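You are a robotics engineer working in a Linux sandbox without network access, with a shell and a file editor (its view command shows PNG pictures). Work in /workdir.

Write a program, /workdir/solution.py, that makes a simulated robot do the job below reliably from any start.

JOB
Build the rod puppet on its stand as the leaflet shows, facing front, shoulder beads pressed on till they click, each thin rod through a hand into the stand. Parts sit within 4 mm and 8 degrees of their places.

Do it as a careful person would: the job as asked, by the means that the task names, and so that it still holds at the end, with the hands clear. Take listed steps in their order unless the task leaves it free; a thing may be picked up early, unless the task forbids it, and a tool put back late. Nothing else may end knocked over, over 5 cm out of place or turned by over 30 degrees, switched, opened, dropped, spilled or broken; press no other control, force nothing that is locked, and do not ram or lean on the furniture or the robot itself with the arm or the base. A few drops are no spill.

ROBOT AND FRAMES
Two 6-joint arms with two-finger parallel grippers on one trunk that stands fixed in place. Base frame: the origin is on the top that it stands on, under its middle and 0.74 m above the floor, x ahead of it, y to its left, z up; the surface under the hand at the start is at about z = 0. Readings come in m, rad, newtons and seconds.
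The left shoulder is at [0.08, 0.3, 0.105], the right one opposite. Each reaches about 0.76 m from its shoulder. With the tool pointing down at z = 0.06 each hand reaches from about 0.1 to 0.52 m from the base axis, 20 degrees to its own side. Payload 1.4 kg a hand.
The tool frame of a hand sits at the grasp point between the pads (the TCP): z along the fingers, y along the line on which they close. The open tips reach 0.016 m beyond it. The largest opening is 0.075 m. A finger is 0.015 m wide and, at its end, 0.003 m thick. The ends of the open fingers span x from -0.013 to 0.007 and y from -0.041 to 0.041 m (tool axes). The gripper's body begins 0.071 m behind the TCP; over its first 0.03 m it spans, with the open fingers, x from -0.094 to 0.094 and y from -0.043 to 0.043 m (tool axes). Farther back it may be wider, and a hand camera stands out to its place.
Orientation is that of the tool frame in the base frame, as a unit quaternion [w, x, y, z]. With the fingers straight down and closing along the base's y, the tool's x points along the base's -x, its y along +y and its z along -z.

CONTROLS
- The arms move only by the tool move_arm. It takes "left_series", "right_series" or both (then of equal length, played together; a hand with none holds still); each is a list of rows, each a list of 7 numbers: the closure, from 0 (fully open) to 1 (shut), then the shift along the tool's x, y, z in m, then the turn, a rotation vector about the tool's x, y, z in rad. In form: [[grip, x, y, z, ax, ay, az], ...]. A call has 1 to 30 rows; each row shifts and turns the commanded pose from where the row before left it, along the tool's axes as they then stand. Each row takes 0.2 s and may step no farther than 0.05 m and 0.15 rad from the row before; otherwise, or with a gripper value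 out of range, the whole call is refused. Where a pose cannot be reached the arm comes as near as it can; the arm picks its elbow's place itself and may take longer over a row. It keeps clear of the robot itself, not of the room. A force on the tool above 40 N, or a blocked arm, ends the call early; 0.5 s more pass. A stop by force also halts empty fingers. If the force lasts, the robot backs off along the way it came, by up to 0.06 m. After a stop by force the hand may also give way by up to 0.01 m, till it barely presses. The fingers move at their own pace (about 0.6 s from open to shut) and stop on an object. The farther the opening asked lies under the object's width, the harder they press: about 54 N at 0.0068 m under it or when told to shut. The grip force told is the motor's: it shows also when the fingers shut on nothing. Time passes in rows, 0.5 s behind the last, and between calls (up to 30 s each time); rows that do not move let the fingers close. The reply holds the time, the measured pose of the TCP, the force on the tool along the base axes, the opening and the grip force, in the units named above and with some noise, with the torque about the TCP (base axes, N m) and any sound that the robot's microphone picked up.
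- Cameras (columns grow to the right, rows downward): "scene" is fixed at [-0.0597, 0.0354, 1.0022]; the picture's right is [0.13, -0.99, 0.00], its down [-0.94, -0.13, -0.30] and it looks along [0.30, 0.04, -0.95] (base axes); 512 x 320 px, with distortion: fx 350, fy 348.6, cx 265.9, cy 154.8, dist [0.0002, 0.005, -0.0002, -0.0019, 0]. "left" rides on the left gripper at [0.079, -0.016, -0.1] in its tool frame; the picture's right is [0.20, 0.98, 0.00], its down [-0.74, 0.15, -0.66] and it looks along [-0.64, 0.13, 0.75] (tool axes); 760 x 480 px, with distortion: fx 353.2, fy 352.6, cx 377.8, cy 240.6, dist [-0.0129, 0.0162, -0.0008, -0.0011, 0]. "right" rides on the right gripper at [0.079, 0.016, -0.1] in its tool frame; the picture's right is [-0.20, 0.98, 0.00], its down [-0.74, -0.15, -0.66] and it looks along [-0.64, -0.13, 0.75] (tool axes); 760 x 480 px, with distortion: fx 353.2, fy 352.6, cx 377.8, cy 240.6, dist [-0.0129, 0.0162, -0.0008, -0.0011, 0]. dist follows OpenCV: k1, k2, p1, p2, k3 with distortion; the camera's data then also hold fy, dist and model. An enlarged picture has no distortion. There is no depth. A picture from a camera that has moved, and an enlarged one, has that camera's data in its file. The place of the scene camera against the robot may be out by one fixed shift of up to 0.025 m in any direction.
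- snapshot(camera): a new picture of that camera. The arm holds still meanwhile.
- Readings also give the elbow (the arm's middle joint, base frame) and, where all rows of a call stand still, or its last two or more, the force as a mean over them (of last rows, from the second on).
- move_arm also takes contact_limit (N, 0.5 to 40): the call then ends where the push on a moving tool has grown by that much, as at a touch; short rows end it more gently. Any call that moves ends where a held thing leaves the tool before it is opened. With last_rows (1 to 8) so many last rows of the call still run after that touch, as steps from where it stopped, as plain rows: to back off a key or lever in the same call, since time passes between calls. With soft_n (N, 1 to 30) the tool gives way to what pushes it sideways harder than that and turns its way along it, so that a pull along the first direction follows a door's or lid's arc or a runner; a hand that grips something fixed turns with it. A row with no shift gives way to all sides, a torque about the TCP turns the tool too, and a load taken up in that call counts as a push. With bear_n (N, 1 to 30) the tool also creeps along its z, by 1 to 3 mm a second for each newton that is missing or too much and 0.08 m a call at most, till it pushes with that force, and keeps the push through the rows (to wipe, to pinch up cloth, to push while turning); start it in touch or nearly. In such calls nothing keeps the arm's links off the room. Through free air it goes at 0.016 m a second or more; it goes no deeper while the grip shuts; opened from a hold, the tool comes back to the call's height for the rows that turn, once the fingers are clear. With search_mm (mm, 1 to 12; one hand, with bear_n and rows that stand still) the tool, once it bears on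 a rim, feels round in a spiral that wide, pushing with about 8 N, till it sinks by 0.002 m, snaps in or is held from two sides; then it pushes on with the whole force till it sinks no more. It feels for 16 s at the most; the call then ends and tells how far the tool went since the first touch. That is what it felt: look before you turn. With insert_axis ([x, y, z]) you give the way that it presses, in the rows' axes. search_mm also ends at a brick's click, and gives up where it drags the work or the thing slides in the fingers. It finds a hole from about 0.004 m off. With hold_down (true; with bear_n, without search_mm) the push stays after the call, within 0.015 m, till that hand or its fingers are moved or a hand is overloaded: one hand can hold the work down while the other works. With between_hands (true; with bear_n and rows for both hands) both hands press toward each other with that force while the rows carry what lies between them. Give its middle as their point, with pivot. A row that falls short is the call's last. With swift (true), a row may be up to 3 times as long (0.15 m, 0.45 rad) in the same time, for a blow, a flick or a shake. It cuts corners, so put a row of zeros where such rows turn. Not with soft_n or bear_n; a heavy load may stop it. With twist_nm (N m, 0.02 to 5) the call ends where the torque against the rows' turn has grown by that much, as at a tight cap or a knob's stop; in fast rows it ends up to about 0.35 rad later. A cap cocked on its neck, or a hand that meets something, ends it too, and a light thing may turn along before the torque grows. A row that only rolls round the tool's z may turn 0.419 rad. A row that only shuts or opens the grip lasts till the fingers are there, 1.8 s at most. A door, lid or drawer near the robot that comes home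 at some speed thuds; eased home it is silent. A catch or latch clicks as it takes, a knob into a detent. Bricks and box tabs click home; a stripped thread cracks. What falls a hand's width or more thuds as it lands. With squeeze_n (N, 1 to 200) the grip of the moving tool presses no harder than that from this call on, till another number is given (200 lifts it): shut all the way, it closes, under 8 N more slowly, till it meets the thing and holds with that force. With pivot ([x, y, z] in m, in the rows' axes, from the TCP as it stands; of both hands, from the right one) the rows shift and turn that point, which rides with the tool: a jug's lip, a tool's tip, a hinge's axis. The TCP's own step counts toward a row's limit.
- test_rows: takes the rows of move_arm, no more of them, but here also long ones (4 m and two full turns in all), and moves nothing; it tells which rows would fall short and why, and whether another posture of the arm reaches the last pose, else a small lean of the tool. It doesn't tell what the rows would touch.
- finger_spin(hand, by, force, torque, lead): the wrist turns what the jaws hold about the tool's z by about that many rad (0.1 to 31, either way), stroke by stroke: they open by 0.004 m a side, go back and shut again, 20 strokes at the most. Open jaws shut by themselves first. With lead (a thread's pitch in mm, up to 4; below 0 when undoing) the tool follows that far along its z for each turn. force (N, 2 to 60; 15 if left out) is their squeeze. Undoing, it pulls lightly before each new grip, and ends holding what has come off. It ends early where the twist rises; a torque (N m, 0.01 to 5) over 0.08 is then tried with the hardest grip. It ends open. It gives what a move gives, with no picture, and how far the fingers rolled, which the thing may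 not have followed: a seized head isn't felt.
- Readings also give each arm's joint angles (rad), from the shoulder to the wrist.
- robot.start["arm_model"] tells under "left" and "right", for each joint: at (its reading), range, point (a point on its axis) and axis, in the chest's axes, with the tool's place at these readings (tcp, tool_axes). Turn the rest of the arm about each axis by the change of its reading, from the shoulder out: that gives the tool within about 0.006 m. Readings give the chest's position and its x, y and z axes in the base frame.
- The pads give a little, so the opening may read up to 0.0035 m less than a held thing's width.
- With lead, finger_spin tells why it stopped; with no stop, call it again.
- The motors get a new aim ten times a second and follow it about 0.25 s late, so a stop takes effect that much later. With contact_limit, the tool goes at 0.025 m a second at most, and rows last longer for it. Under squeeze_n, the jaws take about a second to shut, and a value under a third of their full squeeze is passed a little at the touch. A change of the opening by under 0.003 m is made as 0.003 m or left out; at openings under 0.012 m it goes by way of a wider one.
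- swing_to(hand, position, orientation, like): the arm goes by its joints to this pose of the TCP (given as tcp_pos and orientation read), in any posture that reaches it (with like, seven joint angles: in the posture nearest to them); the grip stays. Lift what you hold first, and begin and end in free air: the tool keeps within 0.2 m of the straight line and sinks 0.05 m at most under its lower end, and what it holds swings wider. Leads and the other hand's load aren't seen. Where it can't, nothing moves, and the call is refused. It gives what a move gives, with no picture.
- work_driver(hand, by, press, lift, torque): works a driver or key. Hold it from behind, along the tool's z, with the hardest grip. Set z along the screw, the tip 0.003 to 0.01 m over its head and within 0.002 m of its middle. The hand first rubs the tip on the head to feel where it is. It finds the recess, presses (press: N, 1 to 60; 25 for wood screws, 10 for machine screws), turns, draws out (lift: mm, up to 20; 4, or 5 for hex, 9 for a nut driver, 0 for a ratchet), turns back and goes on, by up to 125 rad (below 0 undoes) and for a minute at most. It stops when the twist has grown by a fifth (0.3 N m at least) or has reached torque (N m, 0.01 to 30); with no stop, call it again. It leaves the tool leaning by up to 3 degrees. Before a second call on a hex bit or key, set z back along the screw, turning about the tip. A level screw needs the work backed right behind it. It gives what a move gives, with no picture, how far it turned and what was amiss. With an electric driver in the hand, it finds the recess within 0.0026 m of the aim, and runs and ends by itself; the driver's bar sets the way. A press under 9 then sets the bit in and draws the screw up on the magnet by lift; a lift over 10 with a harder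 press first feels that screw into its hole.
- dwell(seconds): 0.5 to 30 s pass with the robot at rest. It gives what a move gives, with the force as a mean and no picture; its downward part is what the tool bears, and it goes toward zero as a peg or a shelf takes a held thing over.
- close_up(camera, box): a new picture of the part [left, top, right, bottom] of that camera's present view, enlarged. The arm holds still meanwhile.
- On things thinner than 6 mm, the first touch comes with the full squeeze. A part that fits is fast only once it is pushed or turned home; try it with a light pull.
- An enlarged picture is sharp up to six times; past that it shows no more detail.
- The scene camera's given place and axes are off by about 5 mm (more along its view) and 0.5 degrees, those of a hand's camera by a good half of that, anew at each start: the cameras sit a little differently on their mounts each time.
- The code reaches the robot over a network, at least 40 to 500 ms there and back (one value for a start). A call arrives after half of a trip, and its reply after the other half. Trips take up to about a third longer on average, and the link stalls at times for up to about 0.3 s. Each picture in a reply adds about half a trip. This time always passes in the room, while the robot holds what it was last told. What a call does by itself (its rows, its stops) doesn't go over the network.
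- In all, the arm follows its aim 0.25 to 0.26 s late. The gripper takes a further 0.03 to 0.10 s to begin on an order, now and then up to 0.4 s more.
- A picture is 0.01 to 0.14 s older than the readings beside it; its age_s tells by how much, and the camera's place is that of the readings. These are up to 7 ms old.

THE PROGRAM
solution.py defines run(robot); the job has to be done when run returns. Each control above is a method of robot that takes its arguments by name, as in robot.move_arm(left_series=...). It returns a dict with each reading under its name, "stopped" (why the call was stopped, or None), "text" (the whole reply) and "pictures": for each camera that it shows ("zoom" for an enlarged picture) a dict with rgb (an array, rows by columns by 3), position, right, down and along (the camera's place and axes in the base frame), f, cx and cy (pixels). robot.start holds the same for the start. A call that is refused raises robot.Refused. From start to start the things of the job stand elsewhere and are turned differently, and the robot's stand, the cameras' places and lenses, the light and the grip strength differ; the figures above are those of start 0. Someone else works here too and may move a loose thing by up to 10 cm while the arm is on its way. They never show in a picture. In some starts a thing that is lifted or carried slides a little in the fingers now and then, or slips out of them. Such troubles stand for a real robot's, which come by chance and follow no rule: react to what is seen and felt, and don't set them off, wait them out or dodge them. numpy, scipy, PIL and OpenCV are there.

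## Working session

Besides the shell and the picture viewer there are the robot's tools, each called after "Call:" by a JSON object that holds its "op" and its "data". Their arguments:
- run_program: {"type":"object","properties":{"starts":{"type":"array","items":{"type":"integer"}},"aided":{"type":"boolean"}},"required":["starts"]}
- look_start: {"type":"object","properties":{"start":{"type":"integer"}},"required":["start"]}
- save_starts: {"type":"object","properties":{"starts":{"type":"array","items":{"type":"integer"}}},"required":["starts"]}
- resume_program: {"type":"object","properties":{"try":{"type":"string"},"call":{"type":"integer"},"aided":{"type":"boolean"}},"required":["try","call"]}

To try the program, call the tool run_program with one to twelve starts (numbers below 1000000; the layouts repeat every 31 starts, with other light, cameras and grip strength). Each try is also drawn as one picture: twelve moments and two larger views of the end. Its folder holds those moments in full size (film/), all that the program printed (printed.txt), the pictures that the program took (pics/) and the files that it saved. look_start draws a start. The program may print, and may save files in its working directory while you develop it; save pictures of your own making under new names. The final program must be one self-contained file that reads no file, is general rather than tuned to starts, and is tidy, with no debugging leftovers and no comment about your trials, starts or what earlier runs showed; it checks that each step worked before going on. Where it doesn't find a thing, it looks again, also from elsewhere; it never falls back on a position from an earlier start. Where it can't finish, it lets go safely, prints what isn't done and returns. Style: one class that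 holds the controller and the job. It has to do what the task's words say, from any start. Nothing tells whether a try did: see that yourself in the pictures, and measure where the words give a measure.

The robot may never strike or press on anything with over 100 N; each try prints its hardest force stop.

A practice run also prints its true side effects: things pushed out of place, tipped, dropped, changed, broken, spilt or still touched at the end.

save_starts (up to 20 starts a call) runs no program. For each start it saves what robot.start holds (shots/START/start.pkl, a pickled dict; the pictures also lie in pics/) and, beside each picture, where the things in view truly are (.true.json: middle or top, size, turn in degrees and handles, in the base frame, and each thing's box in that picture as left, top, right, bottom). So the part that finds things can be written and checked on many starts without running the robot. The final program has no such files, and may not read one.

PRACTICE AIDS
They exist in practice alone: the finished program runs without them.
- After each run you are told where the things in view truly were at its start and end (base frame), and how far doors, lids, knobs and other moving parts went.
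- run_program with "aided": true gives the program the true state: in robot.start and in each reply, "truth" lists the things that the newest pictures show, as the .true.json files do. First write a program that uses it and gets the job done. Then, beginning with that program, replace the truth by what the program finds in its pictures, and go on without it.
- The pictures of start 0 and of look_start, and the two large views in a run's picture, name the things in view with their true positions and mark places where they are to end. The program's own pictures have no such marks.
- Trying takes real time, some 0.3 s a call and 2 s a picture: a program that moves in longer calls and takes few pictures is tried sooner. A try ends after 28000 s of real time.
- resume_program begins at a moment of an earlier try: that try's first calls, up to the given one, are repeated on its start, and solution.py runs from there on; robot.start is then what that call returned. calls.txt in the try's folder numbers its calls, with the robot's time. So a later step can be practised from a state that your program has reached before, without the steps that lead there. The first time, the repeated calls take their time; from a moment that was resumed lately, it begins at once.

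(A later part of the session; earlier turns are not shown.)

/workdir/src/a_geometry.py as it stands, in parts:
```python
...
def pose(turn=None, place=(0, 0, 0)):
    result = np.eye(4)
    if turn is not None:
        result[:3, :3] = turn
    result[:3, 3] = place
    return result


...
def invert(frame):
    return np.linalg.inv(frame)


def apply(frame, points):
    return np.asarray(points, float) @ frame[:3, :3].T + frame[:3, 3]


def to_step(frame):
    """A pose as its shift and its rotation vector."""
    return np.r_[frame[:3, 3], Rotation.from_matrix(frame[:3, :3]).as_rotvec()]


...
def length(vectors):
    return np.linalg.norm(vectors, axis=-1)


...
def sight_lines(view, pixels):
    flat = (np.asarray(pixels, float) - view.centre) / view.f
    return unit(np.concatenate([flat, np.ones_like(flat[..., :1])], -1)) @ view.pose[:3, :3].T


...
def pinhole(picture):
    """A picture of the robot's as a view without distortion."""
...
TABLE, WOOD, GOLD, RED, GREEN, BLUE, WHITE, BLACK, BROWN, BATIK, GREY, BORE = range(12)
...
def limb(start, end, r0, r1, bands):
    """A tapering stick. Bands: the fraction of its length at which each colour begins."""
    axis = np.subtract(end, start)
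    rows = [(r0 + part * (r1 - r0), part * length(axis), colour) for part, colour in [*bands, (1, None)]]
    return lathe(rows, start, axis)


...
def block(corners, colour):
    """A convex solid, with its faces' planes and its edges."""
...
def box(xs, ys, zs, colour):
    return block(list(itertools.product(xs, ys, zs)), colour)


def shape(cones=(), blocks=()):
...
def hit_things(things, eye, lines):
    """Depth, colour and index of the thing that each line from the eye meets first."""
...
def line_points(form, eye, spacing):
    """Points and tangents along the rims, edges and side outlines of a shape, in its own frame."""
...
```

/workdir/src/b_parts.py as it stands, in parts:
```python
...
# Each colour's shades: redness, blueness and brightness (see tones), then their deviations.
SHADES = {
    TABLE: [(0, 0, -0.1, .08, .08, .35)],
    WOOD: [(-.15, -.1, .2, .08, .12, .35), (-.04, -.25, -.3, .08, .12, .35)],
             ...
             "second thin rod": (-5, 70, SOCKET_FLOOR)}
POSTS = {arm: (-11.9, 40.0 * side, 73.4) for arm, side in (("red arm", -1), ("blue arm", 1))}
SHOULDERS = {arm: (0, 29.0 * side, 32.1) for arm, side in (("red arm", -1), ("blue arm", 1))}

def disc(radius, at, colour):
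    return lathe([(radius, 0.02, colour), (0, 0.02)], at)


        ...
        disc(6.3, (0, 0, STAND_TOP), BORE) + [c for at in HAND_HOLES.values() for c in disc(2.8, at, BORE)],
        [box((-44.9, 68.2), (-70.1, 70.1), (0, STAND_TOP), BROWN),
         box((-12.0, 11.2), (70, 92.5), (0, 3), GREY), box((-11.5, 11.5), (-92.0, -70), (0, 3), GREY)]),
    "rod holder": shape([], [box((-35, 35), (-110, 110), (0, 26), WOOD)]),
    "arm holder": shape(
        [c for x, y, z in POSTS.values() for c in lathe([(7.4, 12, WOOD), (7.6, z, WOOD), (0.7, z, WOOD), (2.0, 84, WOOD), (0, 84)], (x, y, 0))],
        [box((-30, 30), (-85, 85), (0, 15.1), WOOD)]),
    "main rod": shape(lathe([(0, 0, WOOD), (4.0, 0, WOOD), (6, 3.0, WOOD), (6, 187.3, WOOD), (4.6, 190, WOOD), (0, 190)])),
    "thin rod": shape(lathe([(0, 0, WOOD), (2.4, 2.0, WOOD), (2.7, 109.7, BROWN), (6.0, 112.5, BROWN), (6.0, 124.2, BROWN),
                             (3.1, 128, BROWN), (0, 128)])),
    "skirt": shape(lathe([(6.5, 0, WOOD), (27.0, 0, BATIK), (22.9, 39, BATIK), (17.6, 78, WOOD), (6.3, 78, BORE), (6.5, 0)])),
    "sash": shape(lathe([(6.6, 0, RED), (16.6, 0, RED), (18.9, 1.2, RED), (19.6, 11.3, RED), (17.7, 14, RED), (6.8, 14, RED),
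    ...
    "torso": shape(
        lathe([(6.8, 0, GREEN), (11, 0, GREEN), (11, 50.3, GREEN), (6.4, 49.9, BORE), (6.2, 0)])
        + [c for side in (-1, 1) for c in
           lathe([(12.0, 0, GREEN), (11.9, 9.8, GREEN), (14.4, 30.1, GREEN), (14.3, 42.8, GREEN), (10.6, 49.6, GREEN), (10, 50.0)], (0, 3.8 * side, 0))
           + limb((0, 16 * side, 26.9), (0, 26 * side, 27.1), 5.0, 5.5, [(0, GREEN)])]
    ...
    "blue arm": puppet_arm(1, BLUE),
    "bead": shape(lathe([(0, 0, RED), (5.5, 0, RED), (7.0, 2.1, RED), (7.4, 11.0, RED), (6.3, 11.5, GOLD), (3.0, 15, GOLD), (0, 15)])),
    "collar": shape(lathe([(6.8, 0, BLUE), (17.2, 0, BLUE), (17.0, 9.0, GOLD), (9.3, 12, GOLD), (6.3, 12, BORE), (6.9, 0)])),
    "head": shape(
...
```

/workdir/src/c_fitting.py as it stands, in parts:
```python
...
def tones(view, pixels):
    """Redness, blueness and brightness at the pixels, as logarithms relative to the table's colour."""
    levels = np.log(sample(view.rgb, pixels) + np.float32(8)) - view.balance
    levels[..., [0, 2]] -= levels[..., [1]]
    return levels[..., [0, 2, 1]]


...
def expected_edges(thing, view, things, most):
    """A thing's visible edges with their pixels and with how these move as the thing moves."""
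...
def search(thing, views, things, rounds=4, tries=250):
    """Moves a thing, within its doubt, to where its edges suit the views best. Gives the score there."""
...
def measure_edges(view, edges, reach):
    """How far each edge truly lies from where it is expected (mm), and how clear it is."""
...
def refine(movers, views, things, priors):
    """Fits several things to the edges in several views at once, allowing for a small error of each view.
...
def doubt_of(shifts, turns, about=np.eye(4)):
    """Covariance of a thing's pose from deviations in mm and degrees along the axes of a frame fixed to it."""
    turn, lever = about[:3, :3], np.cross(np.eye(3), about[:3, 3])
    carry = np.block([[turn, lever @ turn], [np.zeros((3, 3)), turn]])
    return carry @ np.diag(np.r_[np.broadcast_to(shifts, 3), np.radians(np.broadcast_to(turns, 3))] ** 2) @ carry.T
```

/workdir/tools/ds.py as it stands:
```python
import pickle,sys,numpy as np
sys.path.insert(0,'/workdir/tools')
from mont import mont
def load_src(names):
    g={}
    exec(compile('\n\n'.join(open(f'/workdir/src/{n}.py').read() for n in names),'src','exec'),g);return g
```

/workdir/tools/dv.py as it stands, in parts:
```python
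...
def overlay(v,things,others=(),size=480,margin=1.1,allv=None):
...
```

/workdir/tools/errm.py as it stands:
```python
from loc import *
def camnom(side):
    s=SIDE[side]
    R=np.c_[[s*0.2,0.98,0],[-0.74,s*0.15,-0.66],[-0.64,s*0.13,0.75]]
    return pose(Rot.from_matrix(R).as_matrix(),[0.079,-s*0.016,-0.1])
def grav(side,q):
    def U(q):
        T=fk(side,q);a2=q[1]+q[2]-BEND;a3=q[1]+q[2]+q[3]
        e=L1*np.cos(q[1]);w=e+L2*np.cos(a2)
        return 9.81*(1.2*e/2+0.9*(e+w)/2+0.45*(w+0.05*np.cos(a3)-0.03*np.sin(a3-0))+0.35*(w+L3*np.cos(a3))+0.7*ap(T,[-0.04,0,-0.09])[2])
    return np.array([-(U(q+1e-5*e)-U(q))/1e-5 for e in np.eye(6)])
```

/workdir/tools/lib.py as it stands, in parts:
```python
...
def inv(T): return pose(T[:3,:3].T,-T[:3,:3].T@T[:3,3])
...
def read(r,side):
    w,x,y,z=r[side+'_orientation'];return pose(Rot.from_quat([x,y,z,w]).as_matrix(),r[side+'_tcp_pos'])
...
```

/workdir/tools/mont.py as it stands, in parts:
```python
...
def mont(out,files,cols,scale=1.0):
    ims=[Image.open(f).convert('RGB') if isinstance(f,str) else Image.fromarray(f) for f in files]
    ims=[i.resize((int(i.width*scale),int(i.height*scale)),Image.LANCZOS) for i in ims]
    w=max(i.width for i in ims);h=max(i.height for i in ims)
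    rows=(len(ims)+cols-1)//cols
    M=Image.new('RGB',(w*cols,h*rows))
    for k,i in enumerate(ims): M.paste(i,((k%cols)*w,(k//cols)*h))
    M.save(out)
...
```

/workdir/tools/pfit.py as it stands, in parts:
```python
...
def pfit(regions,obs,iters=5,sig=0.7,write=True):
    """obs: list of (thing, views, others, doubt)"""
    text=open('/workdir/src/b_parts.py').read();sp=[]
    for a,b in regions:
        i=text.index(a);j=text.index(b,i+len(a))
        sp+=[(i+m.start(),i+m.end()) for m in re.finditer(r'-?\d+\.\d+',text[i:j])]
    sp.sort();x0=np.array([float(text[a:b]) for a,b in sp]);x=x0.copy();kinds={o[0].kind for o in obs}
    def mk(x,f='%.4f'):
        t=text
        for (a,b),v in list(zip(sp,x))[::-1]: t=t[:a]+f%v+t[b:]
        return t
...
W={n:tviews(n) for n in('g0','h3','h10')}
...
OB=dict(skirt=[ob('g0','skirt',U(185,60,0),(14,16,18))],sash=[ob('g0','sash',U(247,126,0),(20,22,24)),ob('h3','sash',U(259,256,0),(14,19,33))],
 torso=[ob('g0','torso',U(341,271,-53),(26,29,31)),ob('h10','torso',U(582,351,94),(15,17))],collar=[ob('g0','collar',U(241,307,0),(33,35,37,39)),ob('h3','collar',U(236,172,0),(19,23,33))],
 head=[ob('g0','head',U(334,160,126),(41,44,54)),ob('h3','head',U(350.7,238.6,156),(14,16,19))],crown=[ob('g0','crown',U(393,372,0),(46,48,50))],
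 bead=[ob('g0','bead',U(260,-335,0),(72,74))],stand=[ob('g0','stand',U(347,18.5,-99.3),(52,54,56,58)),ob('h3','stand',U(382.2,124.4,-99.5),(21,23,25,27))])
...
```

View /workdir/tmp/a.png

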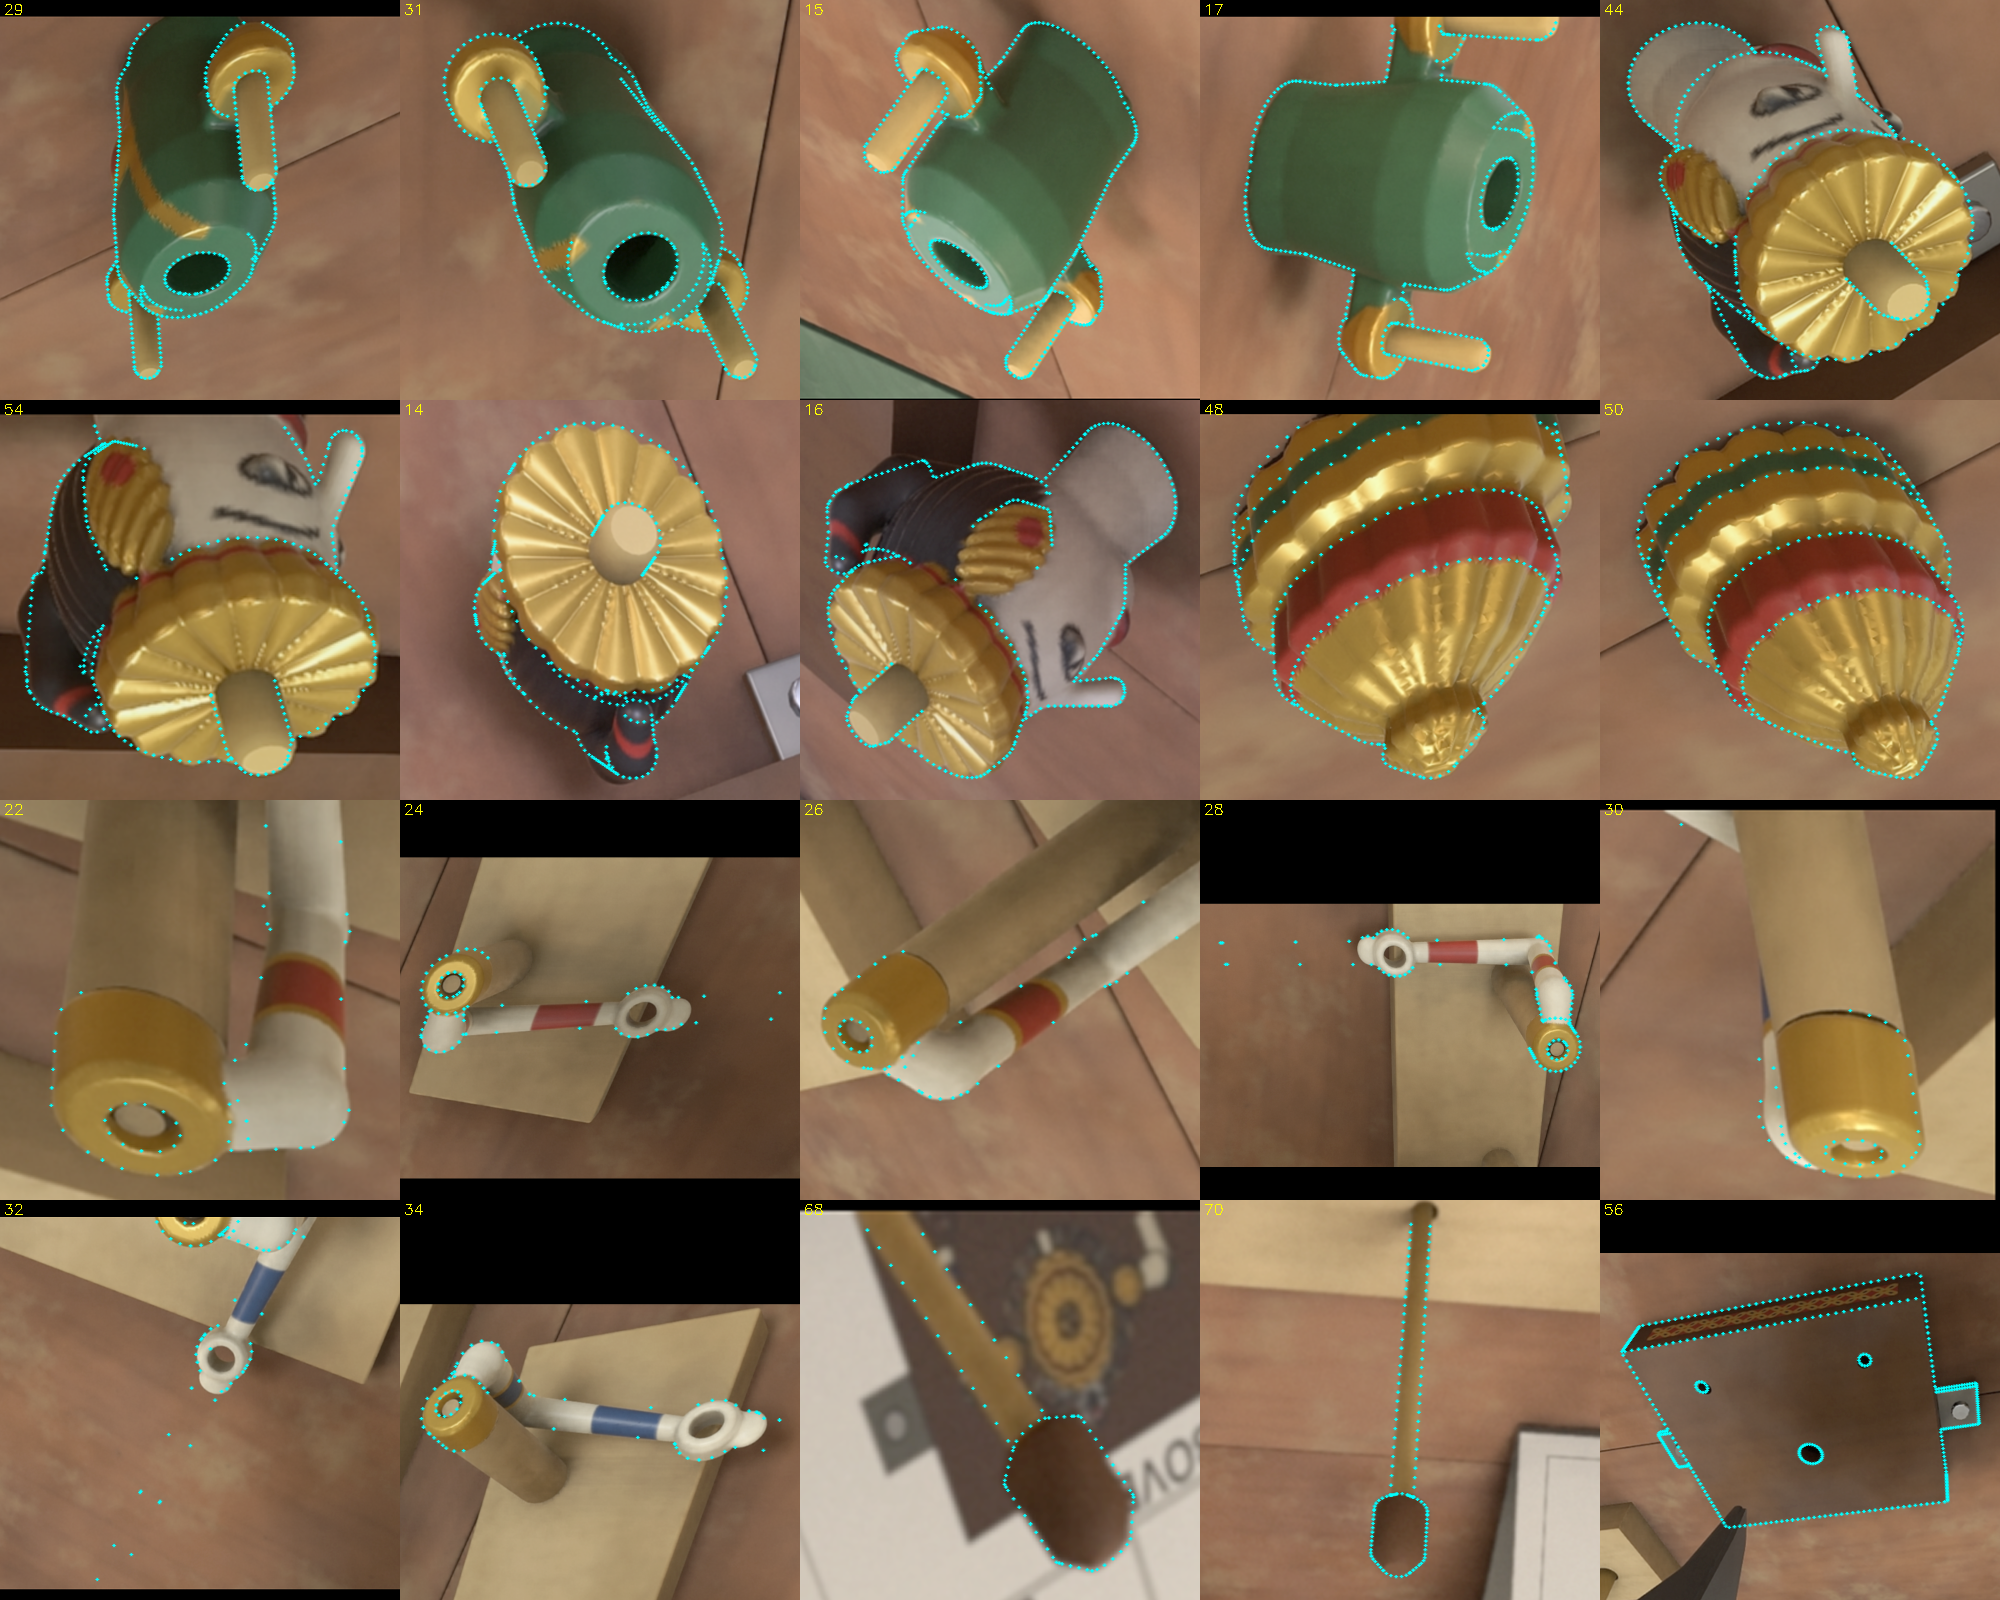

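```bash
cd /workdir && python - <<'EOF'
s=open('src/a_geometry.py').read()
s=s.replace('"""A tapering stick. Bands: the fraction of its length at which each colour begins."""','"""A tapering stick. Bands: how far along it each colour begins."""')
s=s.replace("rows = [(r0 + part * (r1 - r0), part * length(axis), colour) for part, colour in [*bands, (1, None)]]","rows = [(r0 + far / length(axis) * (r1 - r0), far, colour) for far, colour in [*bands, (length(axis), None)]]")
open('src/a_geometry.py','w').write(s)
s=open('src/b_parts.py').read()
for a,b in [("(-11.9, 40.0 * side, 73.4)","(-12, 40 * side, 72)"),("29.0 * side, 32.1","29 * side, 32"),
("box((-44.9, 68.2), (-70.1, 70.1)","box((-45, 68), (-70, 70)"),("box((-12.0, 11.2), (70, 92.5), (0, 3), GREY), box((-11.5, 11.5), (-92.0, -70), (0, 3), GREY)","box((-11.5, 11.5), (70, 92), (0, 3), GREY), box((-11.5, 11.5), (-92, -70), (0, 3), GREY)"),
("(7.4, 12, WOOD), (7.6, z, WOOD), (0.7, z, WOOD), (2.0, 84, WOOD)","(7.5, 15, WOOD), (7.5, z, WOOD), (2.4, z, WOOD), (2.4, 84, WOOD)"),
("(4.0, 0, WOOD), (6, 3.0, WOOD), (6, 187.3, WOOD), (4.6, 190, WOOD)","(4.5, 0, WOOD), (6, 2.7, WOOD), (6, 187.3, WOOD), (4.5, 190, WOOD)"),
("(0, 0, WOOD), (2.4, 2.0, WOOD), (2.7, 109.7, BROWN)","(0, 0, WOOD), (1.5, 0, WOOD), (2.5, 2, WOOD), (2.5, 110, BROWN)"),
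("(6.5, 0, WOOD), (27.0","(6.3, 0, WOOD), (27.0"),("(6.3, 78, BORE), (6.5, 0)","(6.3, 78, BORE), (6.3, 0)"),
("(6.8, 0, GREEN), (11, 0, GREEN), (11, 50.3, GREEN), (6.4, 49.9, BORE), (6.2, 0)","(6.3, 0, GREEN), (11, 0, GREEN), (11, 50, GREEN), (6.3, 50, BORE), (6.3, 0)"),
("(10.6, 49.6, GREEN), (10, 50.0)], (0, 3.8 * side, 0))","(10.5, 49.9, GREEN)], (0, 3.8 * side, 0))\n           + disc(4, (0, 10.4 * side, 49.8), GREEN) + [c for x in (-1, 1) for c in disc(3.6, (5 * x, 8.7 * side, 49.8), GREEN)]"),
("(6.8, 0, BLUE)","(6.3, 0, BLUE)"),("(6.3, 12, BORE), (6.9, 0)","(6.3, 12, BORE), (6.3, 0)"),
("(7.0, 2.1, RED), (7.4, 11.0, RED), (6.3, 11.5, GOLD), (3.0, 15, GOLD)","(7.0, 2.1, RED), (7.2, 10.7, RED), (6.4, 11.9, GOLD), (3.2, 15, GOLD)"),
]:
    assert a in s,a;s=s.replace(a,b)
open('src/b_parts.py','w').write(s)
EOF
cat > tools/shades.py <<'EOF'
import numpy as np
NAMES='TABLE WOOD GOLD RED GREEN BLUE WHITE BLACK BROWN BATIK GREY BORE'.split()
def gmm(X,k):
    o=np.argsort(X@np.linalg.eigh(np.cov((X*[3,3,1]).T))[1][:,-1]);mu=np.array([c.mean(0) for c in np.array_split(X[o],k)]);sd=np.tile(X.std(0),(k,1));w=np.ones(k)/k
    for _ in range(60):
        p=w*np.exp(-.5*(((X[:,None]-mu)/sd)**2).sum(2))/sd.prod(1);r=p/(p.sum(1,keepdims=True)+0.3);w=r.sum(0)/r.sum();mu=r.T@X/r.sum(0)[:,None];sd=np.sqrt(r.T@X**2/r.sum(0)[:,None]-mu**2+np.array([.02,.02,.06])**2)
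    return w,mu,sd
def text(S,K):
    out='SHADES = {\n'
    for c,n in enumerate(NAMES):
        w,mu,sd=gmm(np.concatenate(S[c]),K[c]);sd=np.sqrt(sd**2+np.array([.025,.035,.12])**2)
        rows=['('+', '.join('%.2f'%v for v in(*m,*s))+')' for m,s in zip(mu,sd)]
        out+=f'    {n}: ['+(',\n'+' '*(7+len(n))).join(', '.join(rows[i:i+2]) for i in range(0,len(rows),2))+'],\n'
    return out+'}\n'
def write(t):
    s=open('/workdir/src/b_parts.py').read();i=s.index('SHADES = {');j=s.index('}\n',i)+2;open('/workdir/src/b_parts.py','w').write(s[:i]+t+s[j:])
EOF
cat > tmp/m6.py <<'EOF'
import sys;sys.path.insert(0,'/workdir/tools')
from pfit import *
import shades
E='\n    "'
pfit([('"arm holder": shape',E)],OB['arm holder'],write=False)
pfit([('def puppet_arm','SHAPES')],OB['arm'],sig=0.5)
ims=[overlay(v,[o[0]],o[2],330) for o in OB['arm'] for v in o[1]][:12]
mont('tmp/a.png',ims,6)
S=[[] for _ in range(12)];rng=np.random.default_rng(0)
for k,obs in OB.items():
    for t,vs,oth,d in obs:
        if k!='arm': fit([t],vs,oth)
        for v in vs:
            px=np.stack(np.meshgrid(np.arange(0,760,3.),np.arange(0,480,3.)),-1)
            c=hit_things([t,*oth],v.pose[:3,3],sight_lines(v,px).reshape(-1,3))[1].reshape(px.shape[:2]);T=tones(v,px)
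            for cl in set(c.ravel()):
                m=ndimage.binary_erosion(c==cl);X=T[m]
                if cl<0: 
                    X=X[(abs(X[:,0])<.15)&(abs(X[:,1])<.15)];cl=0
                    if k not in('sash','collar','crown','bead','torso'): continue
                if len(X)>10: S[cl].append(X[rng.integers(len(X),size=min(300,3*len(X)))])
for n,i,box in(('g0',60,(200,300,330,460)),('h3',25,(420,330,500,450)),('h3',25,(80,330,150,450)),('h10',26,(400,350,500,470))):
    S[10].append(tones(W[n][i],np.stack(np.meshgrid(np.arange(box[0],box[2],5.),np.arange(box[1],box[3],5.)),-1)).reshape(-1,3))
pickle.dump(S,open('tmp/shade0.pkl','wb'))
t=shades.text(S,[1,3,4,3,2,2,2,1,2,3,2,2]);print(t);shades.write(t)
EOF
python tmp/m6.py; sed -n '/^def puppet/,/^SHAPES/p' src/b_parts.py
python - <<'EOF'
import sys;sys.path.insert(0,'/workdir/tools')
from dv import *
D=pickle.load(open('/workdir/tmp/g13.pkl','rb'))
ii=[i for i,d in enumerate(D) if 'finger' in d[0]];print([(i,D[i][0],D[i][1],D[i][3].get(D[i][1]+'_opening')) for i in ii])
mont('/workdir/tmp/b.png',[(255*(D[i][2]['rgb']/255)**.6).astype(np.uint8) for i in ii[:10] if D[i][0]=='fingers'][:4],2)
EOF
```

```text
{'arm holder'} [0.22 0.23 0.12 0.17 0.34 0.26 0.21 0.39 0.24 0.33 0.17 0.21 0.33 0.28 0.39 0.23 0.27 0.2 ] [np.float64(0.56), np.float64(0.53)]
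{'red arm', 'blue arm'} [0.21 0.15 0.28 0.14 0.16 0.36 0.29 0.24 0.16 0.21 0.26 0.19 0.15] [np.float64(0.76), np.float64(0.79), np.float64(0.73), np.float64(0.8)]
SHADES = {
    TABLE: [(0.01, 0.00, -0.07, 0.05, 0.05, 0.24)],
    WOOD: [(-0.16, -0.03, 0.53, 0.04, 0.04, 0.20), (-0.19, -0.12, 0.54, 0.05, 0.15, 0.20),
           (-0.09, -0.16, -0.02, 0.05, 0.10, 0.25)],
    GOLD: [(0.08, -0.74, -0.19, 0.05, 0.08, 0.22), (-0.02, -0.59, 0.03, 0.05, 0.09, 0.19),
           (-0.10, -0.51, 0.34, 0.04, 0.07, 0.20), (-0.16, -0.33, 0.65, 0.06, 0.11, 0.24)],
    RED: [(0.66, -0.09, -0.99, 0.10, 0.12, 0.28), (0.50, 0.10, -0.57, 0.11, 0.10, 0.22),
          (0.30, 0.25, 0.01, 0.11, 0.05, 0.22)],
    GREEN: [(-0.49, -0.21, -0.80, 0.11, 0.07, 0.19), (-0.71, -0.07, -0.13, 0.09, 0.09, 0.27)],
    BLUE: [(-0.23, 0.42, -0.74, 0.09, 0.11, 0.29), (-0.47, 0.58, -0.37, 0.07, 0.06, 0.38)],
    WHITE: [(-0.20, 0.08, 0.18, 0.05, 0.05, 0.28), (-0.26, 0.16, 0.69, 0.04, 0.05, 0.22)],
    BLACK: [(-0.09, 0.11, -1.08, 0.10, 0.09, 0.28)],
    BROWN: [(0.06, -0.08, -0.63, 0.04, 0.05, 0.24), (-0.03, 0.03, -0.27, 0.05, 0.06, 0.19)],
    BATIK: [(0.15, -0.22, -0.93, 0.04, 0.07, 0.18), (0.05, -0.08, -0.75, 0.06, 0.07, 0.18),
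            (-0.21, 0.12, 0.12, 0.05, 0.05, 0.21)],
    GREY: [(-0.29, 0.23, -0.25, 0.05, 0.07, 0.40), (-0.08, -0.56, 0.17, 0.06, 0.09, 0.25)],
    BORE: [(-0.12, 0.06, -1.20, 0.11, 0.30, 0.48), (-0.86, -0.18, -0.95, 0.06, 0.08, 0.35)],
}

def puppet_arm(side, cuff):
    shoulder, elbow, hand = (0, 14.0 * side, 2.9), (-2.5, 17.1 * side, -36.0), (45.6, 10.1 * side, -45.9)
    return shape(lathe([(3.3, 0, GOLD), (7.7, 0, GOLD), (7.8, 11.6, GOLD), (6.8, 13.2, GOLD), (3.3, 13.4, BORE), (2.2, 0)])
                 + limb((0, 7 * side, 8.3), shoulder, 4.2, 5.7, [(0, WHITE)]) + ball(shoulder, 5.8, WHITE)
                 + limb(shoulder, elbow, 5.2, 4.0, [(0, WHITE), (13.9, cuff), (23.7, WHITE)]) + ball(elbow, 4.6, WHITE)
                 + limb(elbow, (40, 10.9 * side, -41.9), 4.4, 3.0, [(0, WHITE), (21.0, cuff), (37.5, WHITE)])
                 + lathe([(4.0, 0, WHITE), (5.9, 0, WHITE), (6.8, 1.6, WHITE), (6.8, 7.5, WHITE), (5.5, 9.8, WHITE),
                          (3.6, 9.4, WHITE), (4.0, 0)], hand)
                 + ball((52.8, 10.0 * side, -41.4), 4.3, WHITE))


SHAPES = {
[(13, 'fingers', 'left', 0.0752), (14, 'fingerz', 'left', 0.0752), (15, 'fingers', 'left', 0.0528), (16, 'fingers', 'left', 0.03), (17, 'fingerz', 'left', 0.03), (18, 'fingers', 'left', 0.0112), (19, 'fingers', 'left', 0.0), (20, 'fingers', 'left', 0.0744), (21, 'fingerz', 'left', 0.0744), (22, 'fingers', 'right', 0.0752), (23, 'fingerz', 'right', 0.0752), (24, 'fingers', 'right', 0.0528), (25, 'fingers', 'right', 0.03), (26, 'fingerz', 'right', 0.03), (27, 'fingers', 'right', 0.0112), (28, 'fingers', 'right', 0.0), (29, 'fingers', 'right', 0.0744), (30, 'fingerz', 'right', 0.0744)]
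```

View /workdir/tmp/a.png

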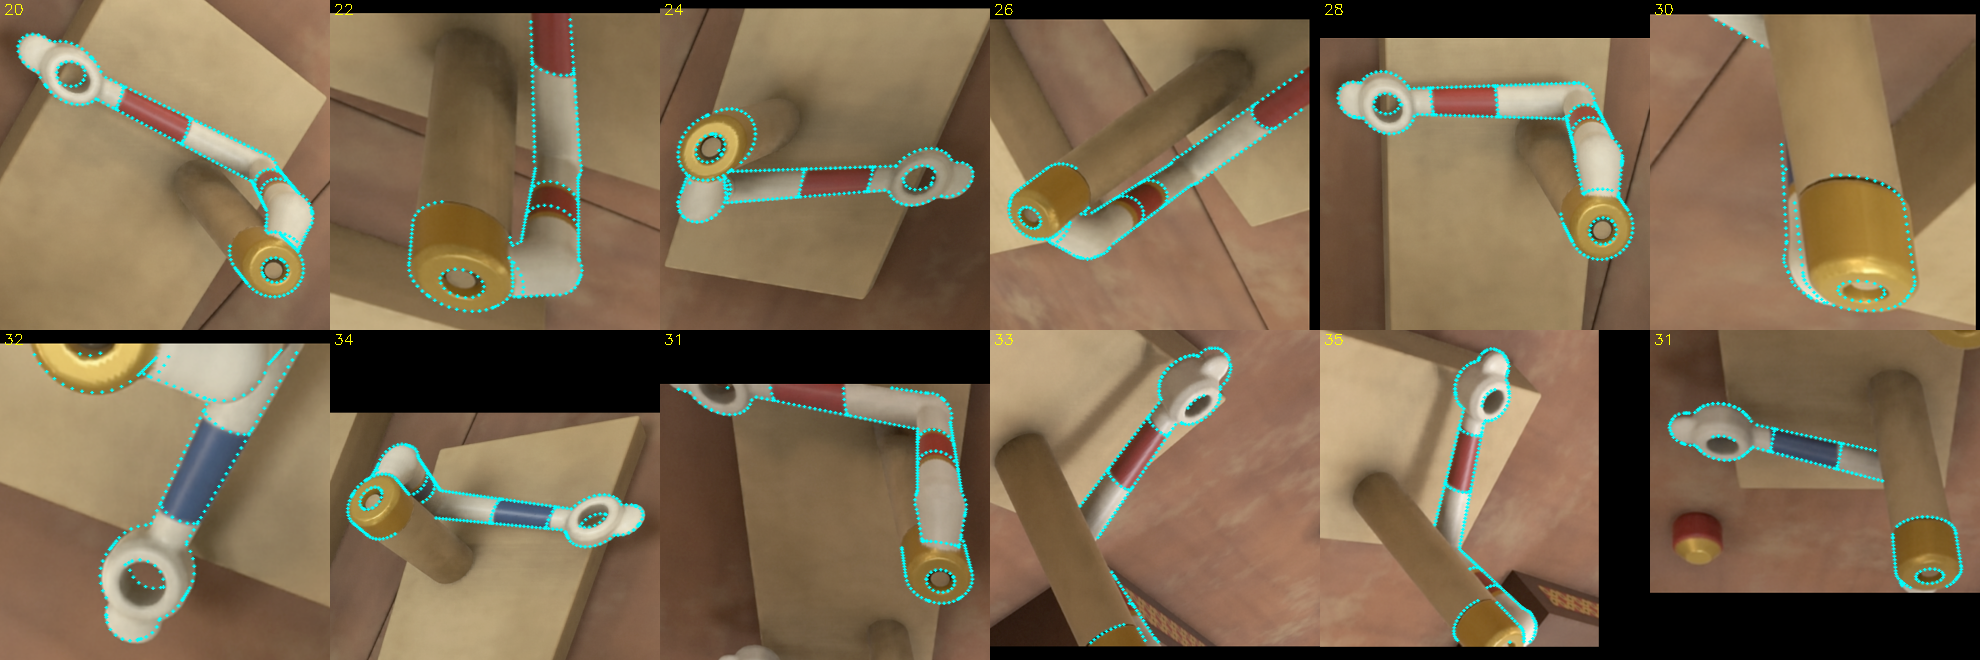

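View /workdir/tmp/b.png

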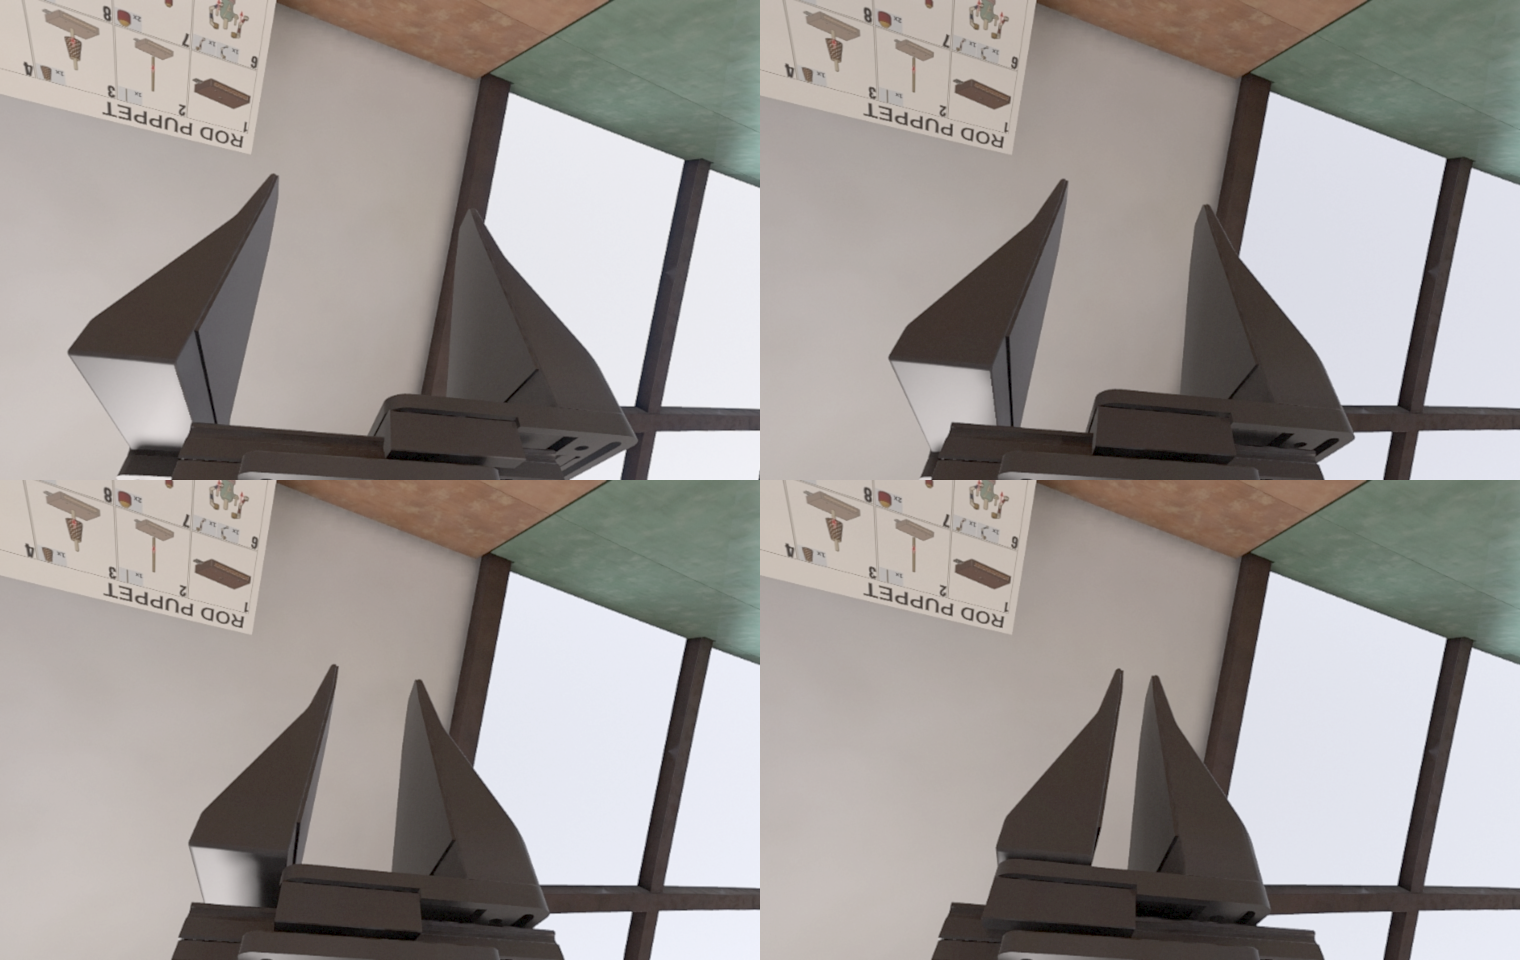

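```bash
cd /workdir && python - <<'EOF'
s=open('src/b_parts.py').read()
for a,b in [("(3.3, 13.4, BORE), (2.2, 0)","(3.3, 13.2, BORE), (3.3, 0)"),("[(4.0, 0, WHITE), (5.9","[(3.6, 0, WHITE), (5.9"),("(3.6, 9.4, WHITE), (4.0, 0)","(3.6, 9.4, WHITE), (3.6, 0)"),
("(-0.29, 0.23, -0.25, 0.05, 0.07, 0.40), (-0.08, -0.56, 0.17, 0.06, 0.09, 0.25)","(-0.29, 0.25, -0.15, 0.06, 0.08, 0.40), (-0.15, 0.10, -0.7, 0.07, 0.09, 0.30)"),
("(-0.03, 0.03, -0.27, 0.05, 0.06, 0.19)]","(-0.03, 0.03, -0.27, 0.05, 0.06, 0.19),\n            (0.12, -0.15, -1.15, 0.07, 0.10, 0.25)]")]:
    assert a in s,a;s=s.replace(a,b)
open('src/b_parts.py','w').write(s)
EOF
cat > tmp/m7.py <<'EOF'
import sys;sys.path.insert(0,'/workdir/tools')
from dv import *
from scipy.spatial import cKDTree
import lib
D=pickle.load(open('/workdir/tmp/g13.pkl','rb'))
def finger(x,o):
    sec=[(16,x[0],x[1],x[2]),(13,x[3],7.5,x[4]),(x[5],x[6],x[7],x[8]),(-41,x[9],x[10],x[11]),(x[12],-95,x[13],x[14]),(x[15],-95,x[16],x[17])]
    return shape([],[block([(xx,s*(o/2+y),z) for z,a,b,t in sec[i:j] for xx in(a,b) for y in(0,t)],GREY) for s in(-1,1) for i,j in((0,3),(2,4),(3,6))])
x0=np.array([-4,5,2.5,-8,3.7,-17,-35.5,7.5,8.5,-62,7.5,18,-56,7.5,24,-66,7.5,24.]);x=x0.copy()
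VV={};T={}
for side,ids in(('left',(13,14,15,16,17,18)),('right',(22,23,24,25,26,27))):
    VV[side]=[];T[side]=np.eye(4)
    for i in ids:
        v=pinhole(D[i][2]);tt=lib.read(D[i][3],side);tt[:3,3]*=1000;v.pose=invert(tt)@v.pose;v.o=D[i][3][side+'_opening']*1000;v.robot=[];v.error=0.03;v.balance=np.log(np.float32([128,88,64]));v.i=i
        VV[side].append(v);v.pose=VV[side][0].pose
for it in range(8):
    n=len(x)+12;H=np.zeros((n,n));b=np.zeros(n);H[:18,:18]=np.eye(18)/4;b[:18]=(x0-x)/4
    for k,side in enumerate(VV):
        d=doubt_of(4,.3);t=Record(shape=finger(x,75.2),pose=T[side],doubt=d);c=18+6*k
        if it==0: search(t,VV[side][:1],[],6)
        refine([t],VV[side][:1],[],[(np.eye(4),d)]);T[side]=t.pose;H[c:c+6,c:c+6]=np.linalg.inv(d);b[c:c+6]=np.linalg.inv(d)@to_step(invert(t.pose))
        if it in(0,7): print(side,to_step(t.pose)*[1,1,1,57,57,57],t.support,np.sqrt(np.diag(t.doubt)))
        for v in VV[side]:
            t.shape=finger(x,v.o);e=expected_edges(t,v,[],900);gap,cl=measure_edges(v,e,2 if it<3 else .7);eye=apply(invert(t.pose),v.pose[:3,3]);loc=apply(invert(t.pose),e.points);J=np.zeros((len(loc),n))
            for j in range(18):
                q=line_points(finger(x+0.013*np.eye(18)[j],v.o),eye,1.2)[0];dd,ii=cKDTree(q).query(loc);J[:,j]=np.where(dd<0.03,((q[ii]-loc)*e.normals).sum(1)/0.013,0)
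            J[:,c:c+6]=(e.moves*e.normals).sum(2).T;w=cl**2/(1+(gap/(1 if it<3 else .3))**2)/.25**2;H+=J.T*w@J;b+=J.T*w@gap
    s=np.linalg.solve(H,b);x=x+s[:18]
print(x.round(1).tolist(),s[18:])
ims=[overlay(v,[Record(shape=finger(x,v.o),pose=T[side])],size=500) for side in VV for v in(VV[side][0],VV[side][1],VV[side][4])]
mont('tmp/a.png',ims,3)
E=pickle.load(open('tmp/err13.pkl','rb'));print(type(E),len(E))
EOF
python tmp/m7.py; cat tmp/e2.py
```

```text
left [-3.77 -0.7   4.14  0.09  0.11 -0.02] 0.24397332747925699 [0.42 0.18 0.31 0.   0.   0.  ]
right [-4.56 -2.16  2.26 -0.03 -0.03  0.01] 0.2518243512477864 [0.39 0.17 0.38 0.   0.   0.  ]
left [-5.48 -0.19  2.26 -0.12 -0.02  0.04] 0.28851811309494035 [0.35 0.14 0.35 0.   0.   0.  ]
right [-7.19 -2.27  0.11  0.27  0.06  0.04] 0.3413600661462746 [0.32 0.12 0.34 0.   0.   0.  ]
[-5.0, 6.9, 3.6, -10.1, 3.8, -14.5, -25.3, 10.2, 7.1, -42.3, 14.6, 15.9, -53.0, 8.6, 24.3, -65.4, 11.3, 23.9] [ 0.11  0.15 -0.27 -0.    0.    0.    0.26 -0.04 -0.1   0.    0.   -0.  ]
<class 'tuple'> 6
import sys,time;sys.path.insert(0,'tools')
from errm import *
np.set_printoptions(precision=2,suppress=True,linewidth=200)
for st in (0,8,13):
    Cs,Q,G,X,S,_=pickle.load(open(f'tmp/err{st}.pkl','rb'))
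    for mode in ('gain','base','gtool','dir'):
        n=21
        def f(v):
            e=[]
            for s,C,q,g in zip(S,Cs,Q,G):
                a=v[4:4+n] if s=='left' else v[4+n:]
                x=a[12:];dq=a[:6].copy();B=np.eye(4);E=np.eye(4)
                if mode=='gain': dq+=x[:6]*(q-np.mean(Q,0))
                if mode=='base': B=pose(np.eye(3),[.06,.3*SIDE[s],0])@untwist(x[:6])@pose(np.eye(3),[-.06,-.3*SIDE[s],0])
                T=fk(s,q+dq)
                if mode=='gtool': gt=T[2,:3];E=pose(np.eye(3),[-.044,0,-.13])@untwist(np.r_[0,0,0,x.reshape(3,3)@gt])@pose(np.eye(3),[.044,0,.13])
                if mode=='dir': T=fk(s,q+dq+np.r_[x[0]*np.sin(q[0]),x[1]*np.sin(q[1]),x[2]*np.cos(q[2]),x[3]*np.cos(q[3])+x[8]*np.tanh(g[3]/.1),x[4]*np.sin(q[4])+x[5]*np.cos(q[4]),x[6]*np.sin(q[5])+x[7]*np.cos(q[5])])
                Cm=B@T@E@untwist(a[6:12])@X[s]
                Cw=pose(rot([0,0,v[2]]),[v[0],v[1],0])@pose(C[:3,:3],C[:3,3]*(1+v[3]))
                e.append(twist(X[s]@inv(Cm)@Cw@inv(X[s]))*[1000,1000,1000,200,200,200])
            return np.r_[np.ravel(e),v*5]
        s=least_squares(f,np.zeros(4+2*n));e=s.fun[:-4-2*n].reshape(-1,6)*[1,1,1,.286,.286,.286]
        print(st,mode,'rms mm/deg',np.sqrt((e**2).mean(0)),'world',s.x[:4]*1000)
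        for a in (s.x[4:4+n],s.x[4+n:]): print('      ',np.degrees(a[12:]),'cam',a[6:9]*1000,np.degrees(a[9:12]))
```

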